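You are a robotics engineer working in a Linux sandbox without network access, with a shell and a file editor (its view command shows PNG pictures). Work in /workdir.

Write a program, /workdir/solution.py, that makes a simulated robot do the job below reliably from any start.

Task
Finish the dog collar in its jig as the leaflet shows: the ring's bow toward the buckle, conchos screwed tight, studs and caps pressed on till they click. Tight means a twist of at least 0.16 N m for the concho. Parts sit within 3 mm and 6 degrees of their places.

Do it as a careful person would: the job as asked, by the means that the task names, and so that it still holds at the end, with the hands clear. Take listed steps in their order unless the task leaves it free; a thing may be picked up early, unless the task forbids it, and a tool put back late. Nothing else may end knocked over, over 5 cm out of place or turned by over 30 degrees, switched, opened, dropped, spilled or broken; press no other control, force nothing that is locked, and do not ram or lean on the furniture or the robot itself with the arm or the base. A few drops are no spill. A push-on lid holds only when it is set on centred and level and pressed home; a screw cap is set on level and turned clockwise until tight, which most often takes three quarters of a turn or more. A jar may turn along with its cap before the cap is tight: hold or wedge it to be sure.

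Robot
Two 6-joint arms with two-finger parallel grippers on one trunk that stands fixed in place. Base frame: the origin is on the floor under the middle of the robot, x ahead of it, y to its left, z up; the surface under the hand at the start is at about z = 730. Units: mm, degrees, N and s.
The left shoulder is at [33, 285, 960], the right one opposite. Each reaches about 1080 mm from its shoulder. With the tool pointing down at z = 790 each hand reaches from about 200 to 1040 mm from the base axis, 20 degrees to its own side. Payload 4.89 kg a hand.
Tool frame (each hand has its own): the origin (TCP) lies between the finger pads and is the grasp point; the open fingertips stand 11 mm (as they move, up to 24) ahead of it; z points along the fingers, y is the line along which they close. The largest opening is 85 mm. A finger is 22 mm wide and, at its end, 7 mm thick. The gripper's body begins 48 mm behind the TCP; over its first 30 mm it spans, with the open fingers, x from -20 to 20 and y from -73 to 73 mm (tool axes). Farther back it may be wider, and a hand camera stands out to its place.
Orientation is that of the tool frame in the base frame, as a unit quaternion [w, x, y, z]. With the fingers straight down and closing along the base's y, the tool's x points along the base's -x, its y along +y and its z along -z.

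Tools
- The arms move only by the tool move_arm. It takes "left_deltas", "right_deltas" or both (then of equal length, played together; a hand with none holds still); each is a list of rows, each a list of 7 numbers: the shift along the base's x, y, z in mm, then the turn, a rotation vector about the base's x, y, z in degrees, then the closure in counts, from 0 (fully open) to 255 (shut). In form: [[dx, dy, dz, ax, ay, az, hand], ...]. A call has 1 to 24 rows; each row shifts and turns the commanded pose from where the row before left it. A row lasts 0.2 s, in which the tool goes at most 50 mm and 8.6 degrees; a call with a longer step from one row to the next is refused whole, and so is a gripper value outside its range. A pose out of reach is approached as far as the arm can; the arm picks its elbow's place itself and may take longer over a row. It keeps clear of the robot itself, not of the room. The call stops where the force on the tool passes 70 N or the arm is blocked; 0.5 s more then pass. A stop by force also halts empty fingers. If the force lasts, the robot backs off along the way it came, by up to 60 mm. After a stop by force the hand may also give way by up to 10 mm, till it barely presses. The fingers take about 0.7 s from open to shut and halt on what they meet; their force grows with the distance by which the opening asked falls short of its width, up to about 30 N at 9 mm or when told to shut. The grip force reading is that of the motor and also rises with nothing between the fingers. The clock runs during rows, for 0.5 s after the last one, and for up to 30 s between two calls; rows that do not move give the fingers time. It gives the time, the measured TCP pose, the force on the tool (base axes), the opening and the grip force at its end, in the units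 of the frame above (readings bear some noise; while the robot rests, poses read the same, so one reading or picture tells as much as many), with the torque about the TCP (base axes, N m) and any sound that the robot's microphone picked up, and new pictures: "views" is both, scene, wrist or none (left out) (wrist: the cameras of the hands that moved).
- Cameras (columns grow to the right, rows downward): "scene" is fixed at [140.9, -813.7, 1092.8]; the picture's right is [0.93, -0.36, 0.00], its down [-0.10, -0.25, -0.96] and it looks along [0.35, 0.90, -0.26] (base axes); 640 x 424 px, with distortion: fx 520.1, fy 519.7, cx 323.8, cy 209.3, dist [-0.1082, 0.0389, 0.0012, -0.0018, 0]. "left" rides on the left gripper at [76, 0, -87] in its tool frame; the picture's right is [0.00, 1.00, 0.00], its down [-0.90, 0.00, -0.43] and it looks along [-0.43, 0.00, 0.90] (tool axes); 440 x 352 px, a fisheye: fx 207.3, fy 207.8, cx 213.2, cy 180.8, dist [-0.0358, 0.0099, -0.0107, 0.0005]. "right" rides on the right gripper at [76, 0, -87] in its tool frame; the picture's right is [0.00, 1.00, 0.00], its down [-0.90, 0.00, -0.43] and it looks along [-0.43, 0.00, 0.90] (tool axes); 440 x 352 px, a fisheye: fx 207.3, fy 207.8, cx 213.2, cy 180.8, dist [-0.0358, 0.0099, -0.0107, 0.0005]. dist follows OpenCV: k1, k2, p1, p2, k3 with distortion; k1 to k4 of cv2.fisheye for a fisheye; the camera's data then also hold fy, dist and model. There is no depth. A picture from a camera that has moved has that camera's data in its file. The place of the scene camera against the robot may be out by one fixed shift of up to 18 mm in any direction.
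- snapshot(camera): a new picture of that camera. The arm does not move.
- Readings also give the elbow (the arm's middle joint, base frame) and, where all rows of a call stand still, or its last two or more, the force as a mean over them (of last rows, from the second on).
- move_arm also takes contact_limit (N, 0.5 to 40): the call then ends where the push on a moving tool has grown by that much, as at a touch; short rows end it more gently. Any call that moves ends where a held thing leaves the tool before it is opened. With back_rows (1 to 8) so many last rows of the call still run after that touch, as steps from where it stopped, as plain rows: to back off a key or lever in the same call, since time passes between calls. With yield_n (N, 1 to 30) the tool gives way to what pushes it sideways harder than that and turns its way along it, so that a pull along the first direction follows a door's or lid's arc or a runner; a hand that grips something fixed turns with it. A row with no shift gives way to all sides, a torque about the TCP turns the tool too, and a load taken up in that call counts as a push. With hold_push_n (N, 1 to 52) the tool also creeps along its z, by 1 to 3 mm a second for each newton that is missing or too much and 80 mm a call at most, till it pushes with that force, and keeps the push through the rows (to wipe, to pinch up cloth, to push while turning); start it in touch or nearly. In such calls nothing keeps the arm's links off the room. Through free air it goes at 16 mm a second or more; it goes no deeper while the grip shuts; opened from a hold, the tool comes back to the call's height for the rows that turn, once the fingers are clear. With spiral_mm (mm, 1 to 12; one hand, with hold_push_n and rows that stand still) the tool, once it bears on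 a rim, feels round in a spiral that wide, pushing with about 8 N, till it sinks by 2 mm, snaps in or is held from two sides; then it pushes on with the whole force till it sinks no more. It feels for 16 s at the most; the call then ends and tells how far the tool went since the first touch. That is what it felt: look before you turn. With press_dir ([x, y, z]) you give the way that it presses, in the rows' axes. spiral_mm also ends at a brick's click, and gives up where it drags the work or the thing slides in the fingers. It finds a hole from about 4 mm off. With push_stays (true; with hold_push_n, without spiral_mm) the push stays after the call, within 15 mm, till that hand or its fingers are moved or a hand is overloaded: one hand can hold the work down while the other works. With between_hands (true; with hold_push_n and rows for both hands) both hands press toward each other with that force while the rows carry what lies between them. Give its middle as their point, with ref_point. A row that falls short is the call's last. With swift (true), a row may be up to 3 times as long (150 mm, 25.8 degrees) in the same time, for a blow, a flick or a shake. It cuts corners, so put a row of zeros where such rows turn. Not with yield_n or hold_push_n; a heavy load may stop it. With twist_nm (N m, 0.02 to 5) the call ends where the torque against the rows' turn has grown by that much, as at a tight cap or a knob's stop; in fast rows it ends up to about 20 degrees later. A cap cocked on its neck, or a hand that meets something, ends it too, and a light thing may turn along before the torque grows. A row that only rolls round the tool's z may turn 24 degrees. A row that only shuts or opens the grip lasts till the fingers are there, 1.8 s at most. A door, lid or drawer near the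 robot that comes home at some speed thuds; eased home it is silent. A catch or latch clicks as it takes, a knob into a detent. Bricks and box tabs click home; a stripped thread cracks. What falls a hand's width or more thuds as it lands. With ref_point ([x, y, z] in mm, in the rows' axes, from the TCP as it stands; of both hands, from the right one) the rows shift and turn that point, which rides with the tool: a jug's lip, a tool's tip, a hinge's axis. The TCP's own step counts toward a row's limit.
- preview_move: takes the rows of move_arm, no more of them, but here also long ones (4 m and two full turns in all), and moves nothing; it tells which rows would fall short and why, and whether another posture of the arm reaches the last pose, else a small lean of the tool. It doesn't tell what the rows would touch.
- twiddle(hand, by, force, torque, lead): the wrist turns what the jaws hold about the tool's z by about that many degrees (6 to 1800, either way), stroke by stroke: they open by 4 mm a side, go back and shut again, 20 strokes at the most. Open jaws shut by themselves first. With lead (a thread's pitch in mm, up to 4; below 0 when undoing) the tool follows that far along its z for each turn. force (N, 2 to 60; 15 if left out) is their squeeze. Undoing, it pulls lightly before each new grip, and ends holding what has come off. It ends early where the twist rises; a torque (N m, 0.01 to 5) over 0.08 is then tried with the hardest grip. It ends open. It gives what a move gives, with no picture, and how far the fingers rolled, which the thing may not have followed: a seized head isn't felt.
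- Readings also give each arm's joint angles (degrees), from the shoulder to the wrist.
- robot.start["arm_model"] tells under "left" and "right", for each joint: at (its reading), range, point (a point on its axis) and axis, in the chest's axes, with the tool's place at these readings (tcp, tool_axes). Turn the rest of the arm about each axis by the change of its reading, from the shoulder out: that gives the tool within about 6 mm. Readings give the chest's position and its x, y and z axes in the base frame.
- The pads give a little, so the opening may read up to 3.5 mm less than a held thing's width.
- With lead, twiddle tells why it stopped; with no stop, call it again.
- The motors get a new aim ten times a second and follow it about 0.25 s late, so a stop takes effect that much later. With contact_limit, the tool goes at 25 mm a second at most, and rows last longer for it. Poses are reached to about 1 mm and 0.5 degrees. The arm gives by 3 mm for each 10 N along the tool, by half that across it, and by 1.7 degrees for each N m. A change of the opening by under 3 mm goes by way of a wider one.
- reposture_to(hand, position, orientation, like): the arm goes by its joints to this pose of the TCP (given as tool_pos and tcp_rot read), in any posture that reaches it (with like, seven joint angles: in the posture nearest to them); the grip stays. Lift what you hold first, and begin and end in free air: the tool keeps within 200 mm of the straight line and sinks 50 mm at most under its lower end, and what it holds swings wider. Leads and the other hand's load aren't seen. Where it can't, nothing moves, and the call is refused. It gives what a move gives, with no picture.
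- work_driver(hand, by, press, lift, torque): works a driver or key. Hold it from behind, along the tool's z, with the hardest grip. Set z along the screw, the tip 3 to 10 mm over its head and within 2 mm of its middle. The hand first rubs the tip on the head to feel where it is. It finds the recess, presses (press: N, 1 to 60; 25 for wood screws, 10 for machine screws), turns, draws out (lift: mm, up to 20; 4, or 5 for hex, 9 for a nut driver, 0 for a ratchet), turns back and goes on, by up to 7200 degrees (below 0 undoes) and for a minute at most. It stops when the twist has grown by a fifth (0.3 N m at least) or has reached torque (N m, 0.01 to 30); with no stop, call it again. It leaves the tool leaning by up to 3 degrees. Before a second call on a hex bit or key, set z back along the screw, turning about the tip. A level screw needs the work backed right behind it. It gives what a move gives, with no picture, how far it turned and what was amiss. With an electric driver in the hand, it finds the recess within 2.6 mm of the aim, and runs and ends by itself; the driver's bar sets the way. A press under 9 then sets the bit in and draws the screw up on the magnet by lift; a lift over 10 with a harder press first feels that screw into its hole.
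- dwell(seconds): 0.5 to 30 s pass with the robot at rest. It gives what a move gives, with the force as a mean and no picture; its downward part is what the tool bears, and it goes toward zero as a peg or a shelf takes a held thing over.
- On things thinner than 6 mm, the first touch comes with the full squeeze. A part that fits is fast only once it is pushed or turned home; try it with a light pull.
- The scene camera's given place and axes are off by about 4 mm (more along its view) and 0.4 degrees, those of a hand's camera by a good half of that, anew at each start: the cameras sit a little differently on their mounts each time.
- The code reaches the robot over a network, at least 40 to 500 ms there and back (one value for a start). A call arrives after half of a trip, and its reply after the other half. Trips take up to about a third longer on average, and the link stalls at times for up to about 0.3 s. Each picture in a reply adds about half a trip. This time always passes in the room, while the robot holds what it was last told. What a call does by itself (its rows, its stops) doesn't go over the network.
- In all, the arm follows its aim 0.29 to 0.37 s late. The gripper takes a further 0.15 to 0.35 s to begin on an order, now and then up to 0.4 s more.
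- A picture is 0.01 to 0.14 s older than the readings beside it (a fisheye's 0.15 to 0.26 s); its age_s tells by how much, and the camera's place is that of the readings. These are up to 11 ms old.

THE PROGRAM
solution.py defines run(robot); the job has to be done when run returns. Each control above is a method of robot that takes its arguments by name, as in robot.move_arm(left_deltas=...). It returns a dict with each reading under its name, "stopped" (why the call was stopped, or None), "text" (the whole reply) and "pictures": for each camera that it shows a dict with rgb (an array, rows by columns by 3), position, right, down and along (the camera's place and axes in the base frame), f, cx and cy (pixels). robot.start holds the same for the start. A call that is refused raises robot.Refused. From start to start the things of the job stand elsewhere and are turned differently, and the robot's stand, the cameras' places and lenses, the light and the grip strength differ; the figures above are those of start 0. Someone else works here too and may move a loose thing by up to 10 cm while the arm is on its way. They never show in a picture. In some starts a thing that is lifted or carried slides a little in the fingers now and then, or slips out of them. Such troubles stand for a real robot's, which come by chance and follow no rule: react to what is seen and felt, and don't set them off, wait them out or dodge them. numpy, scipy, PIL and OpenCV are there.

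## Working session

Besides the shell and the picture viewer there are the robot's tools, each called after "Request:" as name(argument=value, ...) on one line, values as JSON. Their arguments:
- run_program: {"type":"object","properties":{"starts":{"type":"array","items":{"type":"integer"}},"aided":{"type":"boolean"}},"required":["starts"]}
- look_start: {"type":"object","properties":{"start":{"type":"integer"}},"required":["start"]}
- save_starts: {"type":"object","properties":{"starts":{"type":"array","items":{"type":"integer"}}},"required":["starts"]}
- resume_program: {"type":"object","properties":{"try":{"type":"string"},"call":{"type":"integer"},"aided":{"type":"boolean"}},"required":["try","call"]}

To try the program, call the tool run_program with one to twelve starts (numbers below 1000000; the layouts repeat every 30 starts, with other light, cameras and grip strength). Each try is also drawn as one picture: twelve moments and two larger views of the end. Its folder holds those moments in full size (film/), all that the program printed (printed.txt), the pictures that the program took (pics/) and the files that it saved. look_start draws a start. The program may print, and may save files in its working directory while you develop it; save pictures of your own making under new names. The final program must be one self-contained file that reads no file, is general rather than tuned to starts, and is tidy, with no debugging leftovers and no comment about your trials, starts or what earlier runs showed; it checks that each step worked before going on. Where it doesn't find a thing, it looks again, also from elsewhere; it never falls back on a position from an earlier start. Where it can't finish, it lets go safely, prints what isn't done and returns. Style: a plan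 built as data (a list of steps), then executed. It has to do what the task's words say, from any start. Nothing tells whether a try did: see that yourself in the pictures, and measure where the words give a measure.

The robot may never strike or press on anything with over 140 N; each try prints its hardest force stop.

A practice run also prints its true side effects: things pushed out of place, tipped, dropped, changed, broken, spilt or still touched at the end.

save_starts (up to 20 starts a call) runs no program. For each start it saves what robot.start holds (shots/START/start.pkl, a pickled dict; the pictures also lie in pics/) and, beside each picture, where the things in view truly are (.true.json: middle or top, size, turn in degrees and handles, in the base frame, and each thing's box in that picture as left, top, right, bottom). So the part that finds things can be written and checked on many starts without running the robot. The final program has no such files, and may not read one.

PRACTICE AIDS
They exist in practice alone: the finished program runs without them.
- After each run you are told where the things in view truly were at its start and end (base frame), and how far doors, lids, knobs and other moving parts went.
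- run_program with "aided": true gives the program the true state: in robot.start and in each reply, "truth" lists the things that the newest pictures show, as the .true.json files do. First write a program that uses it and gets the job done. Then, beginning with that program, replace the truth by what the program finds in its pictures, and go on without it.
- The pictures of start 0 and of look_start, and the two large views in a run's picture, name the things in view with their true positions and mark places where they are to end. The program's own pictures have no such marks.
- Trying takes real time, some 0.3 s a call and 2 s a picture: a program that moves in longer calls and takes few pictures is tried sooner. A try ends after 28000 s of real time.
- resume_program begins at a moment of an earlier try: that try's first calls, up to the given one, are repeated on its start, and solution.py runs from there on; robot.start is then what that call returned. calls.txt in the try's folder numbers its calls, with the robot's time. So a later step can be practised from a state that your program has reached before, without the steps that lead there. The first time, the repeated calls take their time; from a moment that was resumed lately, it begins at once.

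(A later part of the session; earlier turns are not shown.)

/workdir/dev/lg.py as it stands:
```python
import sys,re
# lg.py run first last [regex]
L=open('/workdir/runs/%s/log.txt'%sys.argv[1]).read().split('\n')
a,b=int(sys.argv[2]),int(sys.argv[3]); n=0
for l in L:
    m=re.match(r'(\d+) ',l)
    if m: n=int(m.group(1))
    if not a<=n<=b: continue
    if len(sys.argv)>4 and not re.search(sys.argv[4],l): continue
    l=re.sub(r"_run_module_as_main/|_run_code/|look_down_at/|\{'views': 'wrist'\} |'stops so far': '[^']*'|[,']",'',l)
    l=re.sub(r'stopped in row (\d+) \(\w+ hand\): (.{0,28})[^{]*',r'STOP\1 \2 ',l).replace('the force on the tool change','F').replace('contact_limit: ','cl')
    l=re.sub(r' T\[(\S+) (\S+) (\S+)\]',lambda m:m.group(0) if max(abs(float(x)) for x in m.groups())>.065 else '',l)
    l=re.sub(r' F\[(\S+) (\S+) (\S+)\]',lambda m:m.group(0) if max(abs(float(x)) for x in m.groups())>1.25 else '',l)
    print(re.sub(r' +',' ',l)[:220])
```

```bash
cd /workdir; for r in 60 69 70 74; do echo == $r; python3 dev/lg.py 018_start$r 0 2000 'STEP|TROUBLE|lowered|press/|check |hover' | awk '/lowered/{c++; if(c>3) next} /STEP/{c=0} {print}' | sed 's/{STOP.*chang//; s/e\[[^]]*\] j6 [-0-9]* //' | tr -d '\n' | sed 's/ # STEP/\n/g' | cut -c1-420 | head -24; done
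```

```text
== 60

 ring at +210 mm # hover [[0.87 0.00 -0.00]] # lowered [0 0] 1.44 [0.08 -0.16] # check 0.92 [-0.10 0.53 -1.35]
 keeper at +210 mm # hover [[0.87 1.00 -0.00]] # lowered [0 0] 5.80 [-0.14 0.12] # check 0.76 [-0.03 1.04 -0.16]
 rivet cap at +225.5 mm # hover [[0.94 1.00 1.00]] # lowered [0 0] 3.80 [0.13 -0.58]46 133.5 l press/lower n9 {cl10} p[434.6 224.1 790.3] w11.5 STOP5 F {heard: snap STOP5 "the force on the tool chang  # check 0.97 [0.08 -0.35 0.00]
 rivet cap at +194.5 mm # hover [[0.95 1.00 1.00]] # lowered [0 0] 3.70 [-0.17 -0.38]58 162.6 l press/lower n9 {cl10} p[434.6 186.5 790.3] w11.3 STOP6 F {heard: snap STOP6 "the force on the tool chang  # check 0.96 [-0.11 -0.47 0.00]
 rosette at +100 mm # hover [[0.94 1.00 -0.00]] # lowered [0 0] 2.20 [0.17 0.08] # check 0.77 [0.14 0.46 0.00]
 rosette at +0 mm # hover [[0.95 1.00 -0.00]] # lowered [0 0] 2.00 [-0.14 -0.40] # check 0.82 [0.28 0.25 0.00]
 rosette at -100 mm # hover [[0.95 1.00 -0.00]] # lowered [0 0] 3.10 [-0.22 -0.56] # check 0.78 [-0.30 -0.12 0.00]
 concho at +100 mm # hover [[1.00 0.00 -0.00]] # lowered [0 0] 4.70 [0.02 -0.58] # check 0.98 [-0.90 0.27 0.00]
 concho at +0 mm # hover [[1.00 0.00 0.00]] # lowered [0 0] 4.80 [-0.26 -0.10] # TROUBLE the concho at +0 mm does not get tight
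 concho at +0 mm # hover [[1.00 -1.00 -0.00]] # lowered [0 0] 9.00 [-0.87 0.11] # lowered [0 0] 8.60 [-0.04 -0.48] # lowered [1.40 0.00] 7.80 [1.23 0.03] # TROUBLE the concho at +0 mm does not go over its post
 concho at +0 mm # TROUBLE no loose concho is in sight
 concho at -100 mm # TROUBLE no loose concho is in sight
 concho at -100 mm # TROUBLE no loose concho is in sight
 concho at -100 mm # TROUBLE no loose concho is in sight
 cone at +164 mm # hover [[0.99 -2.00 0.00]] # TROUBLE the cone slipped out of the fingers
 cone at +164 mm # hover [[1.00 -4.00 0.00]] # TROUBLE the fingers closed to 0.0 mm on the cone
 cone at +164 mm # hover [[1.00 -4.00 0.00]] # TROUBLE the fingers closed to 0.0 mm on the cone
 cone at +36 mm # hover [[1.00 1.00 -0.00]] # lowered [0 0] 2.20 [-0.44 -0.17]1361 2075.9 l press/lower n10 {cl10} p[434.3 57.1 786.2] w12.3 STOP8 F  1362 2077.6 l press/lower n8 {cl8} p[434.3 57.1 786.2] w12.3 STOP5 F   # TROUBLE the cone at +36 mm did not click
 cone at +36 mm # hover [[1.00 1.00 -0.00]] # lowered [0 0] 2.80 [0.54 0.04] # lowered [0 0] 2.60 [-0.65 0.03]1385 2129.5 l press/lower n10 {cl10} p[434.1 50.4 789.9] w12.4 STOP6 F  1386 2131.2 l press/lower n10 {cl8} p[434.2 50.3 790.0] w12.4 STOP5 F   # TROUBLE the cone at +36 mm did not click
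 cone at +36 mm # hover [[1.00 1.00 -0.00]] # lowered [0 0] 8.20 [-0.19 -0.59] # lowered [0 0] 7.90 [-0.22 0.12] # lowered [1.40 0.00] 6.40 [1.18 -0.28] # TROUBLE the cone at +36 mm does not go over its post
 cone at -36 mm # TROUBLE the cone is not where it was seen
 cone at -36 mm # TROUBLE the cone is not where it was seen
 cone at -36 mm # hover [[0.69 -3.00 -0.00]] # TROUBLE the fingers met something on the way down to the cone
== 69

 ring at +210 mm # hover [[0.86 -1.00 0.00]] # lowered [0 0] 1.67 [-0.93 0.23] # check 0.95 [0.45 -0.31 -2.14]
 keeper at +210 mm # hover [[0.85 1.00 0.00]] # lowered [0 0] 6.60 [0.93 -0.52] # lowered [0 0] 6.60 [-0.07 -0.22] # lowered [1.40 0.00] 5.80 [1.08 0.41] # check 0.85 None
 rivet cap at +225.5 mm # hover [[0.93 1.00 0.00]] # lowered [0 0] 6.50 [-0.12 -1.64] # lowered [0 0] 3.98 [0.36 1.04]58 132.7 l press/lower n9 {cl10} p[485.6 126.5 790.6] F[-0.2 0.1 2.3] w11.6 STOP6 F  59 134.2 l press/lower n9 {cl8} p[485.5 126.5 790.6] F[-0.7 -0.1 2.1] w11.6 STOP5 F   # TROUBLE the rivet cap at +225.5 mm did not click
 rivet cap at +225.5 mm # hover [[0.95 1.00 0.00]] # lowered [0 0] 11.10 [-0.14 -0.42] # lowered [0 0] 10.81 [-0.12 -0.01] # lowered [1.40 0.00] 10.27 [1.79 0.39] # TROUBLE the rivet cap at +225.5 mm does not go over its post
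 rivet cap at +225.5 mm # hover [[0.71 4.00 -3.00] [0.61 -10.00 1.00]] # TROUBLE the fingers met something on the way down to the rivet cap
 rivet cap at +194.5 mm # hover [[0.68 6.00 -3.00] [0.61 -8.00 1.00]] # TROUBLE the fingers met something on the way down to the rivet cap
 rivet cap at +194.5 mm # hover [[0.73 6.00 -4.00] [0.66 -9.00 1.00]] # TROUBLE the fingers met something on the way down to the rivet cap
 rivet cap at +194.5 mm # hover [[0.82 -9.00 1.00] [0.74 6.00 -6.00]] # TROUBLE the fingers met something on the way down to the rivet cap
 rosette at +100 mm # hover [[0.94 1.00 -0.00]] # lowered [0 0] 7.30 [-0.08 -0.41] # lowered [0 0] 7.19 [-1.12 0.71] # lowered [1.40 0.00] 7.71 [2.50 -0.23] # check 0.81 [0.72 0.40 0.00]
 rosette at +0 mm # hover [[0.94 1.00 -0.00]] # lowered [0 0] 2.90 [0.23 0.34] # check 0.85 [0.59 0.12 0.00]
 rosette at -100 mm # hover [[0.93 1.00 1.00]] # lowered [0 0] 6.20 [-0.44 0.53] # check 0.81 [-0.02 0.90 0.00]
 concho at +100 mm # hover [[1.00 0.00 -0.00]] # lowered [0 0] 5.10 [-0.43 0.77] # check 0.98 [-0.38 -0.42 0.00]
 concho at +0 mm # hover [[1.00 0.00 -0.00]] # lowered [0 0] 4.40 [0.66 -0.00] # check 0.98 [-0.53 -0.05 0.00]
 concho at -100 mm # hover [[1.00 -1.00 0.00]] # lowered [0 0] 4.70 [0.32 -0.75] # check 0.98 [0.36 0.59 0.00]
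 cone at +164 mm # hover [[1.00 -1.00 0.00]] # lowered [0 0] 0.50 [-0.61 -0.03]629 1040.4 r press/lower n9 {cl10} p[484.5 58.9 786.5] F[0.3 0.0 1.9] w12.1 STOP6 F {heard: snap STOP6 "the force on the tool chang  # check 0.87 [-0.25 -0.04 0.00]
 cone at +36 mm # hover [[1.00 -1.00 0.00]] # lowered [0 0] -0.40 [-0.02 -0.62]644 1070.5 r press/lower n8 {cl10} p[484.6 -68.8 786.1] w12.2 STOP5 F   # check 0.95 [-0.13 0.00 0.00]
 cone at -36 mm # hover [[1.00 -1.00 -0.00]] # lowered [0 0] -0.40 [0.15 -0.34]658 1099.7 r press/lower n8 {cl10} p[484.3 -141.4 785.7] w12.2 STOP5 F  659 1101.0 r press/lower n8 {cl8} p[484.3 -141.3 785.7] w12.2 STOP4 F   # TROUBLE the cone at -36 mm did not click
 cone at -36 mm # hover [[1.00 -1.00 -1.00]] # lowered [0 0] 4.20 [-1.23 -1.26] # lowered [0 0] 4.80 [0.07 0.44] # lowered [1.40 0.00] 6.40 [1.51 0.30] # TROUBLE the cone at -36 mm does not go over its post
 cone at -36 mm # hover [[0.89 5.00 -0.00]] # TROUBLE the fingers met something on the way down to the cone
 cone at -164 mm # hover [[0.98 5.00 -0.00] [0.69 -14.00 -3.00]] # TROUBLE the fingers met something on the way down to the cone
 cone at -164 mm # hover [[0.99 4.00 -0.00] [0.67 -14.00 -3.00]] # TROUBLE the fingers met something on the way down to the cone
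 cone at -164 mm # hover [[0.90 5.00 1.00] [0.84 -15.00 -2.00]] # TROUBLE the fingers met something on the way down to the cone
 stone at +136 mm # hover [[0.86 1.00 -0.00]] # lowered [0 0] -0.50 [-0.15 0.06]798 1371.3 r press/lower n8 {cl10} p[484.9 33.6 786.2] w13.4 STOP5 F   # check 0.91 [0.16 -0.23 0.00]
== 70

 ring at +210 mm # hover [[0.88 -1.00 -0.00]] # lowered [0 0] 0.90 [-0.69 0.71] # check 0.96 [-0.77 0.77 -1.04]
 keeper at +210 mm # hover [[0.90 1.00 0.00]] # lowered [0 0] 2.10 [-0.48 0.11] # check 0.76 [0.02 -0.15 -0.48]
 rivet cap at +225.5 mm # hover [[0.92 1.00 -0.00]] # lowered [0 0] 3.98 [0.29 0.31]52 137.0 l press/lower n9 {cl10} p[435.1 325.6 789.9] w11.1 STOP5 F {heard: snap STOP5 "the force on the tool chang  # check 0.96 [0.42 -0.38 0.00]
 rivet cap at +194.5 mm # hover [[0.93 0.00 1.00]] # lowered [0 0] 3.61 [1.05 0.95]65 169.0 l press/lower n9 {cl10} p[434.6 288.0 789.5] w11.3 STOP6 F {heard: snap STOP6 "the force on the tool chang  # check 0.92 [0.58 0.12 0.00]
 rosette at +100 mm # hover [[0.91 0.00 -0.00]] # lowered [0 0] 3.40 [0.72 -0.35] # check 0.78 [0.58 -0.01 0.00]
 rosette at +0 mm # hover [[0.93 0.00 -0.00]] # lowered [0 0] 1.70 [0.03 -0.15] # check 0.75 [-0.37 0.08 0.00]
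 rosette at -100 mm # hover [[0.93 1.00 -0.00]] # lowered [0 0] 3.30 [-0.52 0.44] # check 0.83 [-0.23 -0.99 0.00]
 concho at +100 mm # hover [[1.00 1.00 -1.00]] # lowered [0 0] 4.60 [0.33 -0.10] # check 0.98 [0.63 -0.49 0.00]
 concho at +0 mm # hover [[1.00 1.00 -0.00]] # lowered [0 0] 4.90 [0.38 0.26] # check 0.98 [-0.22 -0.34 0.00]
 concho at -100 mm # hover [[1.00 1.00 -0.00]] # lowered [0 0] 5.90 [0.63 -0.27] # check 0.96 [1.14 -0.46 0.00]
 cone at +164 mm # hover [[1.00 1.00 -0.00]] # lowered [0 0] 0.30 [-0.97 -0.24]276 594.1 l press/lower n8 {cl10} p[435.6 261.5 787.1] F[0.0 -0.9 1.4] w12.5 STOP5 F   # check 0.67 [-0.75 -0.32 0.00]
 cone at +36 mm # hover [[0.99 1.00 -1.00]] # lowered [0 0] -0.40 [-0.04 0.26]289 624.2 l press/lower n8 {cl10} p[435.5 132.9 786.5] w12.4 STOP5 F   # check 0.60 [-0.25 -0.10 0.00]
 cone at -36 mm # hover [[1.00 1.00 -0.00]] # lowered [0 0] -0.30 [-0.01 0.54]307 668.2 l press/lower n8 {cl10} p[435.8 60.8 786.6] F[-3.2 -1.2 0.3] T[-0.05 0.07 0.01] w12.3 STOP5 F   # check 0.79 [0.07 0.06 0.00]
 cone at -164 mm # hover [[1.00 1.00 -1.00]] # lowered [0 0] 0.20 [-0.19 0.37]325 704.9 l press/lower n8 {cl10} p[435.2 -66.8 786.1] T[0.0 0.08 -0.01] w12.5 STOP5 F {heard: snap STOP5 "the force on the tool chang  # check 0.70 [-0.69 0.05 0.00]
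 stone at +136 mm # hover [[0.92 1.00 -0.00]] # lowered [0 0] 3.10 [0.81 -1.46] # lowered [0 0] 0.70 [-0.62 0.72]353 779.9 r press/lower n9 {cl10} p[435.3 230.6 786.4] w13.3 STOP6 F {heard: snap STOP6 "the force on the tool chang  # check 0.95 [0.50 -0.10 0.00]
 stone at +64 mm # hover [[0.91 1.00 -0.00]] # lowered [0 0] 2.70 [-1.06 -0.44] # lowered [0 0] 3.50 [1.78 0.37] # lowered [1.40 0.00] 3.00 [0.61 -0.40]380 835.5 r press/lower n8 {cl10} p[434.9 157.6 787.5] F[-1.1 1.3 0.4] T[0.08 0.01 -0.01] w13.2 STOP5 F   # check 0.93 [-2.79 -0.42 0.00]
 stone at -64 mm # hover [[0.94 1.00 -0.00]] # lowered [0 0] -0.40 [-0.14 -0.02]396 871.1 r press/lower n8 {cl10} p[435.1 28.8 786.3] F[0.2 0.5 1.4] w12.9 STOP5 F   # check 0.95 [-0.31 -0.75 0.00]
 stone at -136 mm # hover [[0.93 0.00 -0.00]] # lowered [0 0] -0.70 [-0.05 0.06]411 904.4 r press/lower n8 {cl10} p[435.4 -44.0 787.6] w13.3 STOP7 F   # check 0.94 [-0.64 -0.74 0.00]
== 74

 ring at +210 mm # hover [[0.88 -1.00 0.00]] # lowered [0 0] 0.93 [0.46 0.07] # check 0.92 [-0.15 1.04 -2.93]
 keeper at +210 mm # hover [[0.85 1.00 -0.00]] # lowered [0 0] 0.80 [0.11 0.51] # check 0.75 [0.43 0.58 0.61]
 rivet cap at +225.5 mm # hover [[0.94 0.00 0.00]] # lowered [0 0] 3.90 [0.08 -0.74]48 146.5 l press/lower n9 {cl10} p[435.3 174.7 790.5] w11.2 STOP6 F {heard: snap STOP6 "the force on the tool chang  # check 0.95 [-0.10 -0.99 0.00]
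 rivet cap at +194.5 mm # hover [[0.94 1.00 -0.00]] # lowered [0 0] 3.90 [-0.22 -0.14]68 191.3 l press/lower n9 {cl10} p[434.6 137.3 789.3] w11.1 STOP6 F {heard: snap STOP6 "the force on the tool chang  # check 0.94 [-0.25 0.18 0.00]
 rosette at +100 mm # hover [[0.94 0.00 -0.00]] # lowered [0 0] 2.00 [0.23 -0.16] # check 0.75 [0.36 -0.66 0.00]
 rosette at +0 mm # hover [[0.95 1.00 -0.00]] # lowered [0 0] 6.50 [-0.96 -0.71] # check 0.80 [0.19 -0.22 0.00]
 rosette at -100 mm # hover [[0.95 1.00 -0.00]] # lowered [0 0] 1.40 [1.33 -0.18] # check 0.77 [1.02 -0.34 0.00]
 concho at +100 mm # hover [[1.00 1.00 1.00]] # lowered [0 0] 4.70 [0.54 -0.37] # check 0.96 [0.21 -0.19 0.00]
 concho at +0 mm # hover [[1.00 0.00 -0.00]] # lowered [0 0] 4.30 [-0.37 0.37] # check 0.98 [0.16 -0.24 0.00]
 concho at -100 mm # hover [[1.00 0.00 0.00]] # lowered [0 0] 6.80 [0.60 -0.08] # check 0.99 [-0.08 0.04 0.00]
 cone at +164 mm # hover [[1.00 -1.00 0.00]] # lowered [0 0] 1.90 [-0.36 0.20]624 1226.3 r press/lower n10 {cl10} p[435.6 110.9 785.4] F[-1.5 -0.2 -0.2] w12.4 STOP9 F {heard: snap STOP9 "the force on the tool chang  # check 0.74 [-0.05 -0.58 0.00]
 cone at +36 mm # hover [[1.00 -1.00 -0.00]] # lowered [0 0] -0.20 [-0.64 0.46]637 1260.8 r press/lower n8 {cl10} p[435.7 -17.0 787.2] w11.9 STOP5 F   # check 0.79 [-0.26 -0.40 0.00]
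 cone at -36 mm # hover [[0.99 -1.00 0.00]] # lowered [0 0] 0.30 [0.02 1.13]654 1301.5 r press/lower n8 {cl10} p[435.0 -89.1 787.7] T[0.01 -0.08 0.01] w12.2 STOP5 F {heard: snap STOP5 "the force on the tool chang  # check 0.86 [0.40 0.65 0.00]
 cone at -164 mm # hover [[0.99 -1.00 -1.00]] # lowered [0 0] 2.30 [0.50 0.79]674 1346.6 r press/lower n10 {cl10} p[434.9 -216.7 786.6] w12.1 STOP7 F {heard: snap STOP7 "the force on the tool chang  # check 0.86 [0.32 -0.47 0.00]
 stone at +136 mm # hover [[0.92 0.00 -0.00]] # lowered [0 0] 1.70 [-0.62 0.23]690 1387.5 r press/lower n10 {cl10} p[435.8 83.1 786.4] F[-3.4 1.2 0.7] w13.3 STOP8 F {heard: snap STOP8 "the force on the tool chang  # check 0.92 [0.75 -0.51 0.00]
 stone at +64 mm # hover [[0.91 1.00 0.00]]
```

```bash
cd /workdir; python3 dev/lg.py 018_start70 106 150; echo; python3 dev/lg.py 018_start60 0 2000 | awk '/STEP concho at \+0/{c++} c==1' | sed -n 14,60p; python3 dev/lg.py 018_start69 648 661
```

```text
106 269.1 l set_on/settle n2 p[434.3 -2.6 793.7] e[-89.8 0.1 0.1] j6 -55 w33.2 
107 270.3 l set_on/settle n2 p[435.8 -3.5 792.7] e[-89.8 0.1 0.1] j6 -55 w33.2 
108 272.7 l set_on/lower n8 {cl5} p[434.6 -3.7 786.0] e[-89.8 0.1 0.1] j6 -55 w33.2 
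 # lowered [0 0] 3.30 [-0.52 0.44]
109 274.0 l release n1 p[435.7 -3.3 786.0] e[-89.8 0.1 0.1] j6 -55 w42.4 
110 277.2 l check/look n12 p[435.9 -79.1 815.2] e[-89.8 0.1 0.1] j6 -49 w42.0 PIC34
 # pinpoint <436.00 -3.18 761.43 h90.0>
 # check 0.83 [-0.23 -0.99 0.00]
 # STEP concho at +100 mm
111 280.5 l locate/look n12 p[269.9 20.7 815.6] e[-89.8 0.1 0.1] j6 -45 w35.8 PIC35
 # pinpoint <270.30 96.81 752.63 h90.0>
112 283.0 l pick/look n8 p[272.1 97.8 814.3] e[-89.8 0.1 0.1] j6 -54 w35.8 PIC36
 # hover [[1.00 1.00 -1.00]]
113 284.9 l pick/settle n5 p[269.9 97.5 794.1] e[-89.8 0.1 0.1] j6 -53 w35.8 
114 286.0 l pick/settle n2 p[270.0 97.5 794.2] e[-89.8 0.1 0.1] j6 -53 T[0.03 -0.01 0.07] w35.8 
115 288.1 l pick n7 {cl4} p[270.8 97.6 776.9] e[-89.8 0.1 0.1] j6 -53 w35.8 
116 289.1 l pick/settle n1 p[270.9 97.6 777.0] e[-89.8 0.1 0.1] j6 -53 w35.8 
117 290.2 l pick/settle n2 p[270.0 96.2 777.0] e[-89.8 0.1 0.1] j6 -53 w35.8 
118 291.8 l pick n1 p[270.0 96.2 776.9] e[-89.8 0.1 0.1] j6 -53 w24.9 
 # origin [0.58 0.33 24.27]
119 296.4 l locate_place/look n19 p[434.9 120.6 813.9] e[-89.8 0.0 0.2] j6 -67 w24.9 PIC37
 # fit_strap <435.30 96.72 761.43 h90.0>
120 300.0 l set_on/settle n10 p[435.5 195.3 797.4] e[-89.8 0.0 0.2] j6 -77 w24.9 
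121 301.1 l set_on/settle n2 p[435.3 196.5 797.3] e[-89.8 0.0 0.2] j6 -77 w24.9 
122 303.4 l set_on/lower n10 {cl5} p[435.4 196.4 790.3] e[-89.8 0.0 0.2] j6 -77 F[-1.3 -1.2 0.0] w24.9 STOP8 F {STOP8 "the force on the tool chang 
 # lowered [0 0] 4.60 [0.33 -0.10]
123 304.9 l screw/release n1 p[435.4 196.3 790.3] e[-89.8 0.0 0.2] j6 -77 w34.0 
124 308.3 l screw/settle n13 p[436.2 197.0 790.1] e[151.9 0.1 -0.2] j6 165 w34.0 
125 309.4 l screw/settle n2 p[435.2 196.9 790.1] e[151.8 0.1 -0.2] j6 164 w34.0 
126 310.9 l screw n1 p[434.7 197.2 789.9] e[151.8 0.1 -0.2] j6 164 w25.8 
127 314.3 l screw n13 {twist_nm: 0.15} p[434.5 196.6 789.4] e[-138.5 -0.2 -0.2] j6 -126 F[0.6 -2.7 0.1] w25.8 
128 315.8 l screw/release n1 p[434.5 196.6 789.4] e[-138.1 -0.2 -0.2] j6 -125 w34.4 
129 319.5 l screw/settle n15 p[435.3 196.6 789.8] e[152.1 -0.2 0.1] j6 165 w34.4 
130 320.9 l screw n1 p[435.2 196.6 789.9] e[152.1 -0.2 0.1] j6 165 w25.7 
131 324.2 l screw n13 {twist_nm: 0.15} p[435.3 197.3 789.6] e[-138.1 0.1 0.2] j6 -125 w25.7 
132 326.0 l screw/release n1 p[435.3 197.3 789.5] e[-138.1 0.1 0.2] j6 -125 w34.4 
133 329.7 l screw/settle n15 p[435.0 197.4 790.1] e[152.0 0.0 -0.1] j6 165 w34.4 
134 330.9 l screw/settle n2 p[435.3 196.3 790.0] e[151.9 0.0 -0.1] j6 165 w34.4 
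135 332.2 l screw n1 p[434.9 196.2 790.2] e[151.9 0.0 -0.0] j6 165 w24.8 
136 335.6 l screw n13 {twist_nm: 0.15} p[435.4 196.5 789.6] e[-137.9 0.1 -0.0] j6 -125 w24.8 
137 336.9 l screw/release n1 p[435.4 196.5 789.7] e[-137.9 0.1 -0.0] j6 -125 w34.2 
138 340.7 l screw/settle n15 p[435.8 197.0 789.6] e[152.0 0.0 -0.1] j6 165 w34.2 
139 342.2 l screw n1 p[435.7 196.9 789.6] e[152.0 0.0 -0.1] j6 165 w25.3 
140 345.1 l screw n13 {twist_nm: 0.15} p[435.6 195.9 789.7] e[-53.0 0.4 -0.2] j6 -40 T[0.04 -0.02 -0.18] w24.7 STOP11 the torque grew by the amoun {STOP11 the torque grew by the amoun 
141 346.4 l screw n3 p[435.4 197.0 789.6] e[-55.9 0.4 -0.2] j6 -43 T[0.05 -0.05 0.15] w24.7 
142 347.3 l screw n1 p[435.4 196.9 789.6] e[-55.9 0.4 -0.2] j6 -43 T[-0.06 0.0 0.13] w24.7 
143 348.6 l screw n3 p[435.4 196.9 789.6] e[-60.0 0.3 -0.1] j6 -47 T[-0.11 -0.02 0.19] w24.7 
144 349.6 l screw n1 p[435.4 196.9 789.6] e[-60.1 0.3 -0.1] j6 -47 T[0.08 -0.05 0.11] w24.7 
145 350.9 l screw n3 p[434.8 196.8 789.3] e[-63.9 0.2 -0.0] j6 -51 F[1.58 0.86 0.12] T[0.0 -0.07 0.24] w24.7 
146 351.9 l screw n1 p[434.8 196.7 789.3] e[-64.0 0.2 -0.0] j6 -51 F[1.5 0.9 -0.17] T[0.11 -0.11 0.07] w24.7 
147 353.2 l screw n3 p[434.8 196.7 789.3] e[-67.8 0.2 -0.1] j6 -55 T[0.0 -0.03 0.24] w24.7 
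148 354.1 l screw n1 p[434.9 196.7 789.3] e[-68.1 0.3 0.0] j6 -55 T[-0.1 -0.03 0.21] w24.7 
149 355.5 l screw n3 p[435.3 196.5 789.5] e[-71.8 0.4 0.0] j6 -59 T[-0.04 -0.05 0.34] w24.7 
150 356.5 l screw n1 p[435.3 196.5 789.5] e[-72.0 0.4 0.0] j6 -59 T[-0.03 -0.06 0.28] w24.7 

644 989.4 l set_on/settle n2 p[433.3 -6.0 797.4] e[-89.5 0.0 -0.0] j6 -54 w24.7 
645 991.9 l set_on/lower n9 {cl5} p[433.8 -6.3 791.1] e[-89.5 0.1 0.1] j6 -54 w24.7 STOP9 F {STOP9 "the force on the tool chang 
 # lowered [0 0] 4.80 [-0.26 -0.10]
646 993.3 l screw/release n1 p[433.8 -6.3 791.1] e[-89.5 0.1 0.1] j6 -54 w34.1 
647 996.5 l screw/settle n12 p[433.8 -5.3 789.9] e[130.1 0.2 -0.2] j6 165 w34.4 
648 997.9 l screw n1 p[434.0 -5.2 790.0] e[129.9 0.0 -0.1] j6 165 w25.2 
649 1001.3 l screw n13 {twist_nm: 0.15} p[433.8 -5.3 789.4] e[-160.0 -0.0 -0.1] j6 -125 w24.7 
650 1002.7 l screw/release n1 p[433.8 -5.3 789.4] e[-160.1 -0.0 -0.1] j6 -125 w33.8 
651 1006.5 l screw/settle n15 p[433.5 -6.0 790.8] e[129.9 0.2 -0.1] j6 165 F[0.5 -0.7 -1.3] w34.4 
652 1007.9 l screw n1 p[433.9 -5.9 791.0] e[129.9 0.0 -0.0] j6 165 w25.0 
653 1011.4 l screw n13 {twist_nm: 0.15} p[434.0 -5.8 790.4] e[-160.2 0.0 0.1] j6 -125 w25.0 
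654 1012.8 l screw/release n1 p[434.0 -5.8 790.5] e[-160.2 0.0 0.1] j6 -125 w34.1 
655 1016.6 l screw/settle n15 p[434.4 -6.1 790.9] e[130.2 0.3 -0.0] j6 165 w34.1 
656 1017.8 l screw/settle n2 p[433.2 -5.7 790.7] e[130.1 0.3 -0.0] j6 165 w34.1 
657 1019.2 l screw n1 p[433.4 -5.6 790.8] e[130.1 0.1 0.0] j6 165 w25.3 
658 1022.6 l screw n13 {twist_nm: 0.15} p[433.3 -5.0 790.6] e[-159.8 -0.1 0.0] j6 -125 w25.0 
659 1024.0 l screw/release n1 p[433.3 -5.0 790.6] e[-159.9 0.0 -0.0] j6 -125 w34.0 
660 1027.8 l screw/settle n15 p[433.7 -5.8 790.3] e[130.2 0.3 -0.0] j6 165 w34.0 
661 1029.2 l screw n1 p[434.4 -5.9 790.3] e[130.2 0.2 -0.1] j6 165 w24.8 
662 1032.3 l screw n13 {twist_nm: 0.15} p[434.0 -5.6 790.0] e[-86.1 -0.2 0.0] j6 -51 T[-0.05 -0.03 -0.2] w24.8 STOP12 the torque grew by the amoun {STOP12 the torque grew by the amoun 
663 1033.7 l screw n3 p[434.0 -5.5 790.0] e[-89.5 -0.2 0.0] j6 -54 T[-0.02 0.02 0.13] w24.8 
664 1034.9 l screw n1 p[434.0 -5.5 790.0] e[-89.6 -0.2 0.0] j6 -54 T[0.01 0.03 0.07] w24.8 
665 1036.3 l screw n3 p[434.0 -5.5 790.0] e[-93.6 -0.2 -0.0] j6 -59 T[0.0 -0.01 0.15] w24.8 
666 1037.3 l screw n1 p[434.0 -5.5 790.0] e[-93.7 -0.2 -0.0] j6 -59 T[-0.01 -0.02 0.11] w24.8 
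667 1038.7 l screw n3 p[434.0 -5.5 790.0] e[-97.4 -0.2 -0.0] j6 -62 T[-0.01 0.0 0.18] w24.8 
668 1039.8 l screw n1 p[434.0 -5.5 790.0] e[-97.5 -0.2 -0.0] j6 -63 T[0.01 0.01 0.12] w24.8 
669 1041.2 l screw n3 p[434.1 -5.4 789.9] e[-101.4 -0.2 -0.0] j6 -66 T[0.0 0.02 0.22] w25.1 
670 1042.2 l screw n1 p[434.1 -5.5 789.9] e[-101.8 -0.2 -0.0] j6 -67 T[-0.01 0.0 0.11] w25.1 
671 1043.6 l screw n3 p[434.1 -5.4 789.9] e[-105.5 -0.2 -0.0] j6 -70 T[-0.01 -0.03 0.2] w25.9 
672 1044.6 l screw n1 p[434.1 -5.4 789.9] e[-105.7 -0.2 -0.0] j6 -71 T[0.0 -0.01 0.11] w25.9 
673 1046.0 l screw n3 p[434.1 -5.4 789.9] e[-109.5 -0.2 -0.0] j6 -74 T[-0.04 -0.03 0.17] w25.9 
674 1047.0 l screw n1 p[434.1 -5.4 789.9] e[-109.6 -0.2 -0.0] j6 -75 T[-0.01 -0.01 0.12] w25.9 
675 1048.4 l screw n3 p[434.2 -5.4 789.9] e[-113.4 -0.2 -0.1] j6 -78 T[0.01 0.01 0.11] w26.0 
676 1049.4 l screw n1 p[434.2 -5.4 789.9] e[-113.5 -0.2 -0.1] j6 -78 T[-0.03 -0.02 0.13] w26.0 
677 1050.8 l screw n3 p[434.2 -5.4 789.9] e[-117.6 -0.1 -0.2] j6 -83 T[0.01 0.0 0.14] w26.0 
678 1051.8 l screw n1 p[434.2 -5.4 789.9] e[-117.6 -0.1 -0.2] j6 -83 T[-0.03 -0.04 0.1] w26.0 
679 1053.2 l screw n3 p[434.2 -5.4 789.9] e[-121.7 -0.1 -0.2] j6 -87 T[0.03 -0.02 0.07] w26.0 
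680 1054.3 l screw n1 p[434.2 -5.4 789.9] e[-121.8 -0.1 -0.2] j6 -87 T[0.02 0.0 0.09] w26.0 
681 1055.7 l screw n3 p[434.2 -5.4 790.0] e[-125.7 -0.1 -0.2] j6 -91 w25.5 
682 1056.7 l screw n1 p[434.2 -5.4 790.0] e[-125.8 -0.1 -0.2] j6 -91 w25.5 
683 1058.1 l screw n3 p[434.2 -5.4 790.0] e[-129.7 -0.1 -0.2] j6 -95 w25.3 
684 1059.1 l screw n1 p[434.2 -5.4 790.0] e[-129.7 -0.1 -0.2] j6 -95 w25.3 
685 1060.6 l screw n3 p[434.2 -5.5 790.0] e[-133.6 -0.1 -0.2] j6 -99 w24.9 
686 1061.6 l screw n1 p[434.2 -5.5 790.0] e[-133.6 -0.1 -0.2] j6 -99 w24.9 
687 1063.0 l screw n3 p[434.3 -5.4 790.0] e[-137.3 -0.1 -0.2] j6 -102 T[0.0 -0.02 0.2] w24.9 
688 1064.1 l screw n1 p[434.3 -5.4 790.0] e[-137.4 -0.1 -0.2] j6 -102 T[0.06 -0.01 0.07] w24.9 
689 1065.5 l screw n3 p[434.3 -5.4 790.0] e[-141.5 -0.1 -0.2] j6 -106 T[-0.02 0.02 0.23] w25.2 
648 1079.8 r pick/look n8 p[390.5 -34.7 813.8] e[89.5 -0.2 0.2] j6 -56 w23.7 PIC94
 # hover [[1.00 -1.00 -0.00]]
649 1081.5 r pick/settle n5 p[389.3 -34.5 793.0] e[89.5 -0.2 0.2] j6 -55 w23.7 
650 1083.6 r pick n7 {cl4} p[388.8 -34.0 778.3] e[89.5 -0.2 0.2] j6 -55 w23.7 
651 1084.4 r pick/settle n1 p[388.8 -34.0 778.4] e[89.6 -0.2 0.2] j6 -55 w23.7 
652 1085.5 r pick/settle n2 p[390.1 -34.0 777.3] e[89.5 -0.2 0.2] j6 -55 w23.7 
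653 1086.8 r pick n1 p[390.1 -34.0 777.3] e[89.6 -0.2 0.2] j6 -55 w12.2 
 # origin [-0.23 0.54 24.84]
654 1090.8 r locate_place/look n17 p[485.3 -63.6 814.7] e[89.6 -0.2 0.2] j6 -64 w12.2 PIC95
 # fit_strap <483.89 -105.32 761.26 h90.0>
655 1094.5 r set_on/settle n11 p[482.9 -141.6 792.0] e[90.1 0.0 -0.0] j6 -72 w12.2 
656 1095.6 r set_on/settle n2 p[484.2 -141.3 793.1] e[90.1 0.2 -0.0] j6 -72 w12.2 
657 1098.1 r set_on/lower n9 {cl5} p[484.3 -141.4 785.7] e[90.1 0.2 -0.0] j6 -72 w12.2 STOP9 F {STOP9 "the force on the tool chang 
 # lowered [0 0] -0.40 [0.15 -0.34]
658 1099.7 r press/lower n8 {cl10} p[484.3 -141.4 785.7] e[90.1 0.0 -0.0] j6 -72 w12.2 STOP5 F {STOP5 "the force on the tool chang 
659 1101.0 r press/lower n8 {cl8} p[484.3 -141.3 785.7] e[90.1 0.0 -0.0] j6 -72 w12.2 STOP4 F {STOP4 "the force on the tool chang 
 # TROUBLE the cone at -36 mm did not click
660 1102.3 r release n1 p[484.3 -141.4 785.6] e[90.1 0.0 -0.0] j6 -72 w21.6 
661 1103.7 r _run_code n4 p[484.0 -141.8 815.4] e[90.1 0.0 -0.0] j6 -72 w21.6 
```

```bash
cd /workdir; python3 dev/lg.py 018_start60 0 2000 | awk '/STEP cone at \+164/{c++} c==1||c==2' | cut -c1-200| head -40; grep -n "# parts" runs/018_start60/log.txt | sed 's/ 752\.[0-9]* h[0-9.]*>//g' | cut -c1-700 | sed -n '1p;8,10p'; grep -h "hover\|check" runs/018_start*/log.txt | wc -l
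```

```text
 # STEP cone at +164 mm
1315 1949.7 r locate/look n13 p[339.9 213.2 814.7] e[89.7 -0.2 0.2] j6 -35 w23.2 PIC64
 # pinpoint <340.26 137.13 752.80 h90.0>
1316 1952.3 r pick/look n8 p[340.0 136.7 814.5] e[89.7 -0.1 0.1] j6 -39 w23.2 PIC65
 # hover [[0.99 -2.00 0.00]]
1317 1954.3 r pick/settle n5 p[340.1 137.1 794.5] e[89.7 -0.2 0.2] j6 -39 w23.2 
1318 1956.5 r pick n7 {cl4} p[339.9 137.0 778.3] e[89.7 -0.2 0.2] j6 -39 w23.2 
1319 1957.5 r pick/settle n1 p[339.9 137.0 778.3] e[89.7 -0.2 0.2] j6 -39 w23.2 
1320 1959.1 r pick n1 p[339.8 137.0 778.3] e[89.7 -0.2 0.2] j6 -39 w12.4 
 # origin [-0.06 -0.39 25.50]
1321 1963.3 r locate_place/look n19 p[433.1 244.6 814.0] e[89.8 0.0 -0.0] j6 -39 w0.3 STOP18 the held thing left the tool {STOP18 the held thing left the tool 
 # TROUBLE the cone slipped out of the fingers
1322 1964.8 r release n1 p[433.3 244.7 814.1] e[89.7 0.0 -0.0] j6 -39 w20.5 
1323 1965.8 r _run_code n1 p[432.9 244.8 814.9] e[89.7 0.0 -0.0] j6 -39 w20.5 
1324 1971.3 r survey/look n23 p[388.6 -153.8 860.0] e[-0.1 0.1 0.0] j6 21 w20.5 PIC67
1325 1975.0 r survey/look n14 p[389.4 145.6 859.1] e[-0.1 0.1 0.0] j6 48 w20.5 PIC68
 # parts 13 [cone<340.00 68.24 752.80 h90.0> 0.99 cone<271.00 68.24 752.80 h90.0> 0.98 cone<366.00 167.24 752.80 h90.0> 0.98 stone<340.00 -284.26 752.80 h90.0> 0.98 stone<269.00 -213.26 752.80 h90.0> 
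 # STEP cone at +164 mm
1326 1980.8 r locate/look n14 p[365.9 243.7 814.6] e[89.8 0.1 -0.2] j6 -35 w23.0 PIC69
 # pinpoint <368.50 168.59 752.80 h90.0>
1327 1983.4 r pick/look n8 p[368.3 168.6 815.0] e[89.8 0.1 -0.2] j6 -39 w23.0 PIC70
 # hover [[1.00 -4.00 0.00]]
1328 1985.4 r pick/settle n5 p[367.9 168.1 794.8] e[89.8 0.1 -0.2] j6 -39 w23.0 
1329 1986.6 r pick/settle n2 p[368.5 168.7 793.8] e[89.8 0.1 -0.2] j6 -39 w23.0 
1330 1988.8 r pick n7 {cl4} p[368.6 169.0 778.9] e[89.8 0.1 -0.2] j6 -39 w23.0 
1331 1989.8 r pick/settle n1 p[368.6 169.0 779.0] e[89.8 0.1 -0.2] j6 -39 w23.0 
1332 1991.5 r pick n1 p[368.6 169.4 781.5] e[89.8 0.0 -0.2] j6 -39 F[-0.04 -0.3 3.55] w0.0 
 # TROUBLE the fingers closed to 0.0 mm on the cone
1333 1993.5 r release n1 p[368.6 169.4 781.6] e[89.8 0.1 -0.2] j6 -39 w20.9 
1334 1995.3 r _run_code n5 p[368.7 168.7 814.8] e[89.8 0.1 -0.2] j6 -39 w20.9 
1335 2000.1 r survey/look n20 p[389.1 -154.6 859.6] e[-0.1 -0.2 -0.0] j6 21 w20.9 PIC71
1336 2003.9 r survey/look n14 p[389.0 145.1 858.8] e[-0.1 0.1 0.1] j6 48 w20.9 PIC72
 # parts 16 [cone<340.00 67.84 752.80 h90.0> 0.99 cone<271.00 67.84 752.80 h90.0> 0.99 stone<269.00 -213.86 752.80 h90.0> 0.98 stone<269.00 -284.86 752.80 h90.0> 0.98 stone<340.00 -213.86 752.80 h90.0
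12:  # parts 25 [concho<270.00 -74.68 1.00 concho<270.00 -144.68 1.00 concho<270.00 -4.08 0.99 cone<270.00 65.92 0.99 cone<340.00 65.92 0.98 cone<339.00 135.92 0.98 stone<340.00 -285.68 0.98 stone<269.00 -214.68 0.98 cone<270.00 135.92 0.97 stone<269.00 -285.68 0.97 stone<340.00 -214.68 0.97 rosette<339.00 -3.08 0.95 rivet cap<339.00 204.92 0.94 keeper<269.00 274.92 0.94 rivet cap<270.00 204.92 0.93 rosette<339.00 -74.68 0.93 rosette<340.00 -144.68 0.90 ring<339.00 264.92 0.82 cone<508.00 283.92 0.57 cone<508.00 -14.68 0.54 cone<449.00 -254.68 0.53 cone<449.00 239.92 0.51 cone<510.00 -303.68 0.51 cone<449.00 44.92 0.51 cone<447.00 -60.68 0.50]
1448:  # parts 13 [cone<340.00 68.24 0.99 cone<271.00 68.24 0.98 cone<366.00 167.24 0.98 stone<340.00 -284.26 0.98 stone<269.00 -213.26 0.98 stone<340.00 -213.26 0.97 stone<269.00 -284.26 0.96 concho<442.00 90.24 0.95 cone<271.00 137.24 0.94 cone<432.00 -128.26 0.54 cone<471.00 -190.26 0.52 cone<432.00 171.24 0.49 cone<433.00 -178.26 0.48]
1464:  # parts 16 [cone<340.00 67.84 0.99 cone<271.00 67.84 0.99 stone<269.00 -213.86 0.98 stone<269.00 -284.86 0.98 stone<340.00 -213.86 0.97 stone<340.00 -283.86 0.97 cone<367.00 167.84 0.97 cone<271.00 137.84 0.95 concho<442.00 90.84 0.93 cone<432.00 -128.86 0.52 cone<471.00 -190.86 0.51 cone<432.00 171.84 0.49 cone<432.00 119.84 0.47 cone<434.00 -178.86 0.47 cone<472.00 -117.86 0.46 cone<471.00 108.84 0.45]
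1479:  # parts 12 [cone<340.00 68.14 0.99 cone<271.00 67.14 0.98 stone<269.00 -213.56 0.98 stone<340.00 -283.56 0.98 stone<340.00 -213.56 0.98 cone<367.00 167.14 0.97 stone<269.00 -284.56 0.97 concho<442.00 90.14 0.96 cone<271.00 138.14 0.93 cone<432.00 -128.56 0.51 cone<434.00 -177.56 0.50 cone<433.00 173.14 0.50]
188
```

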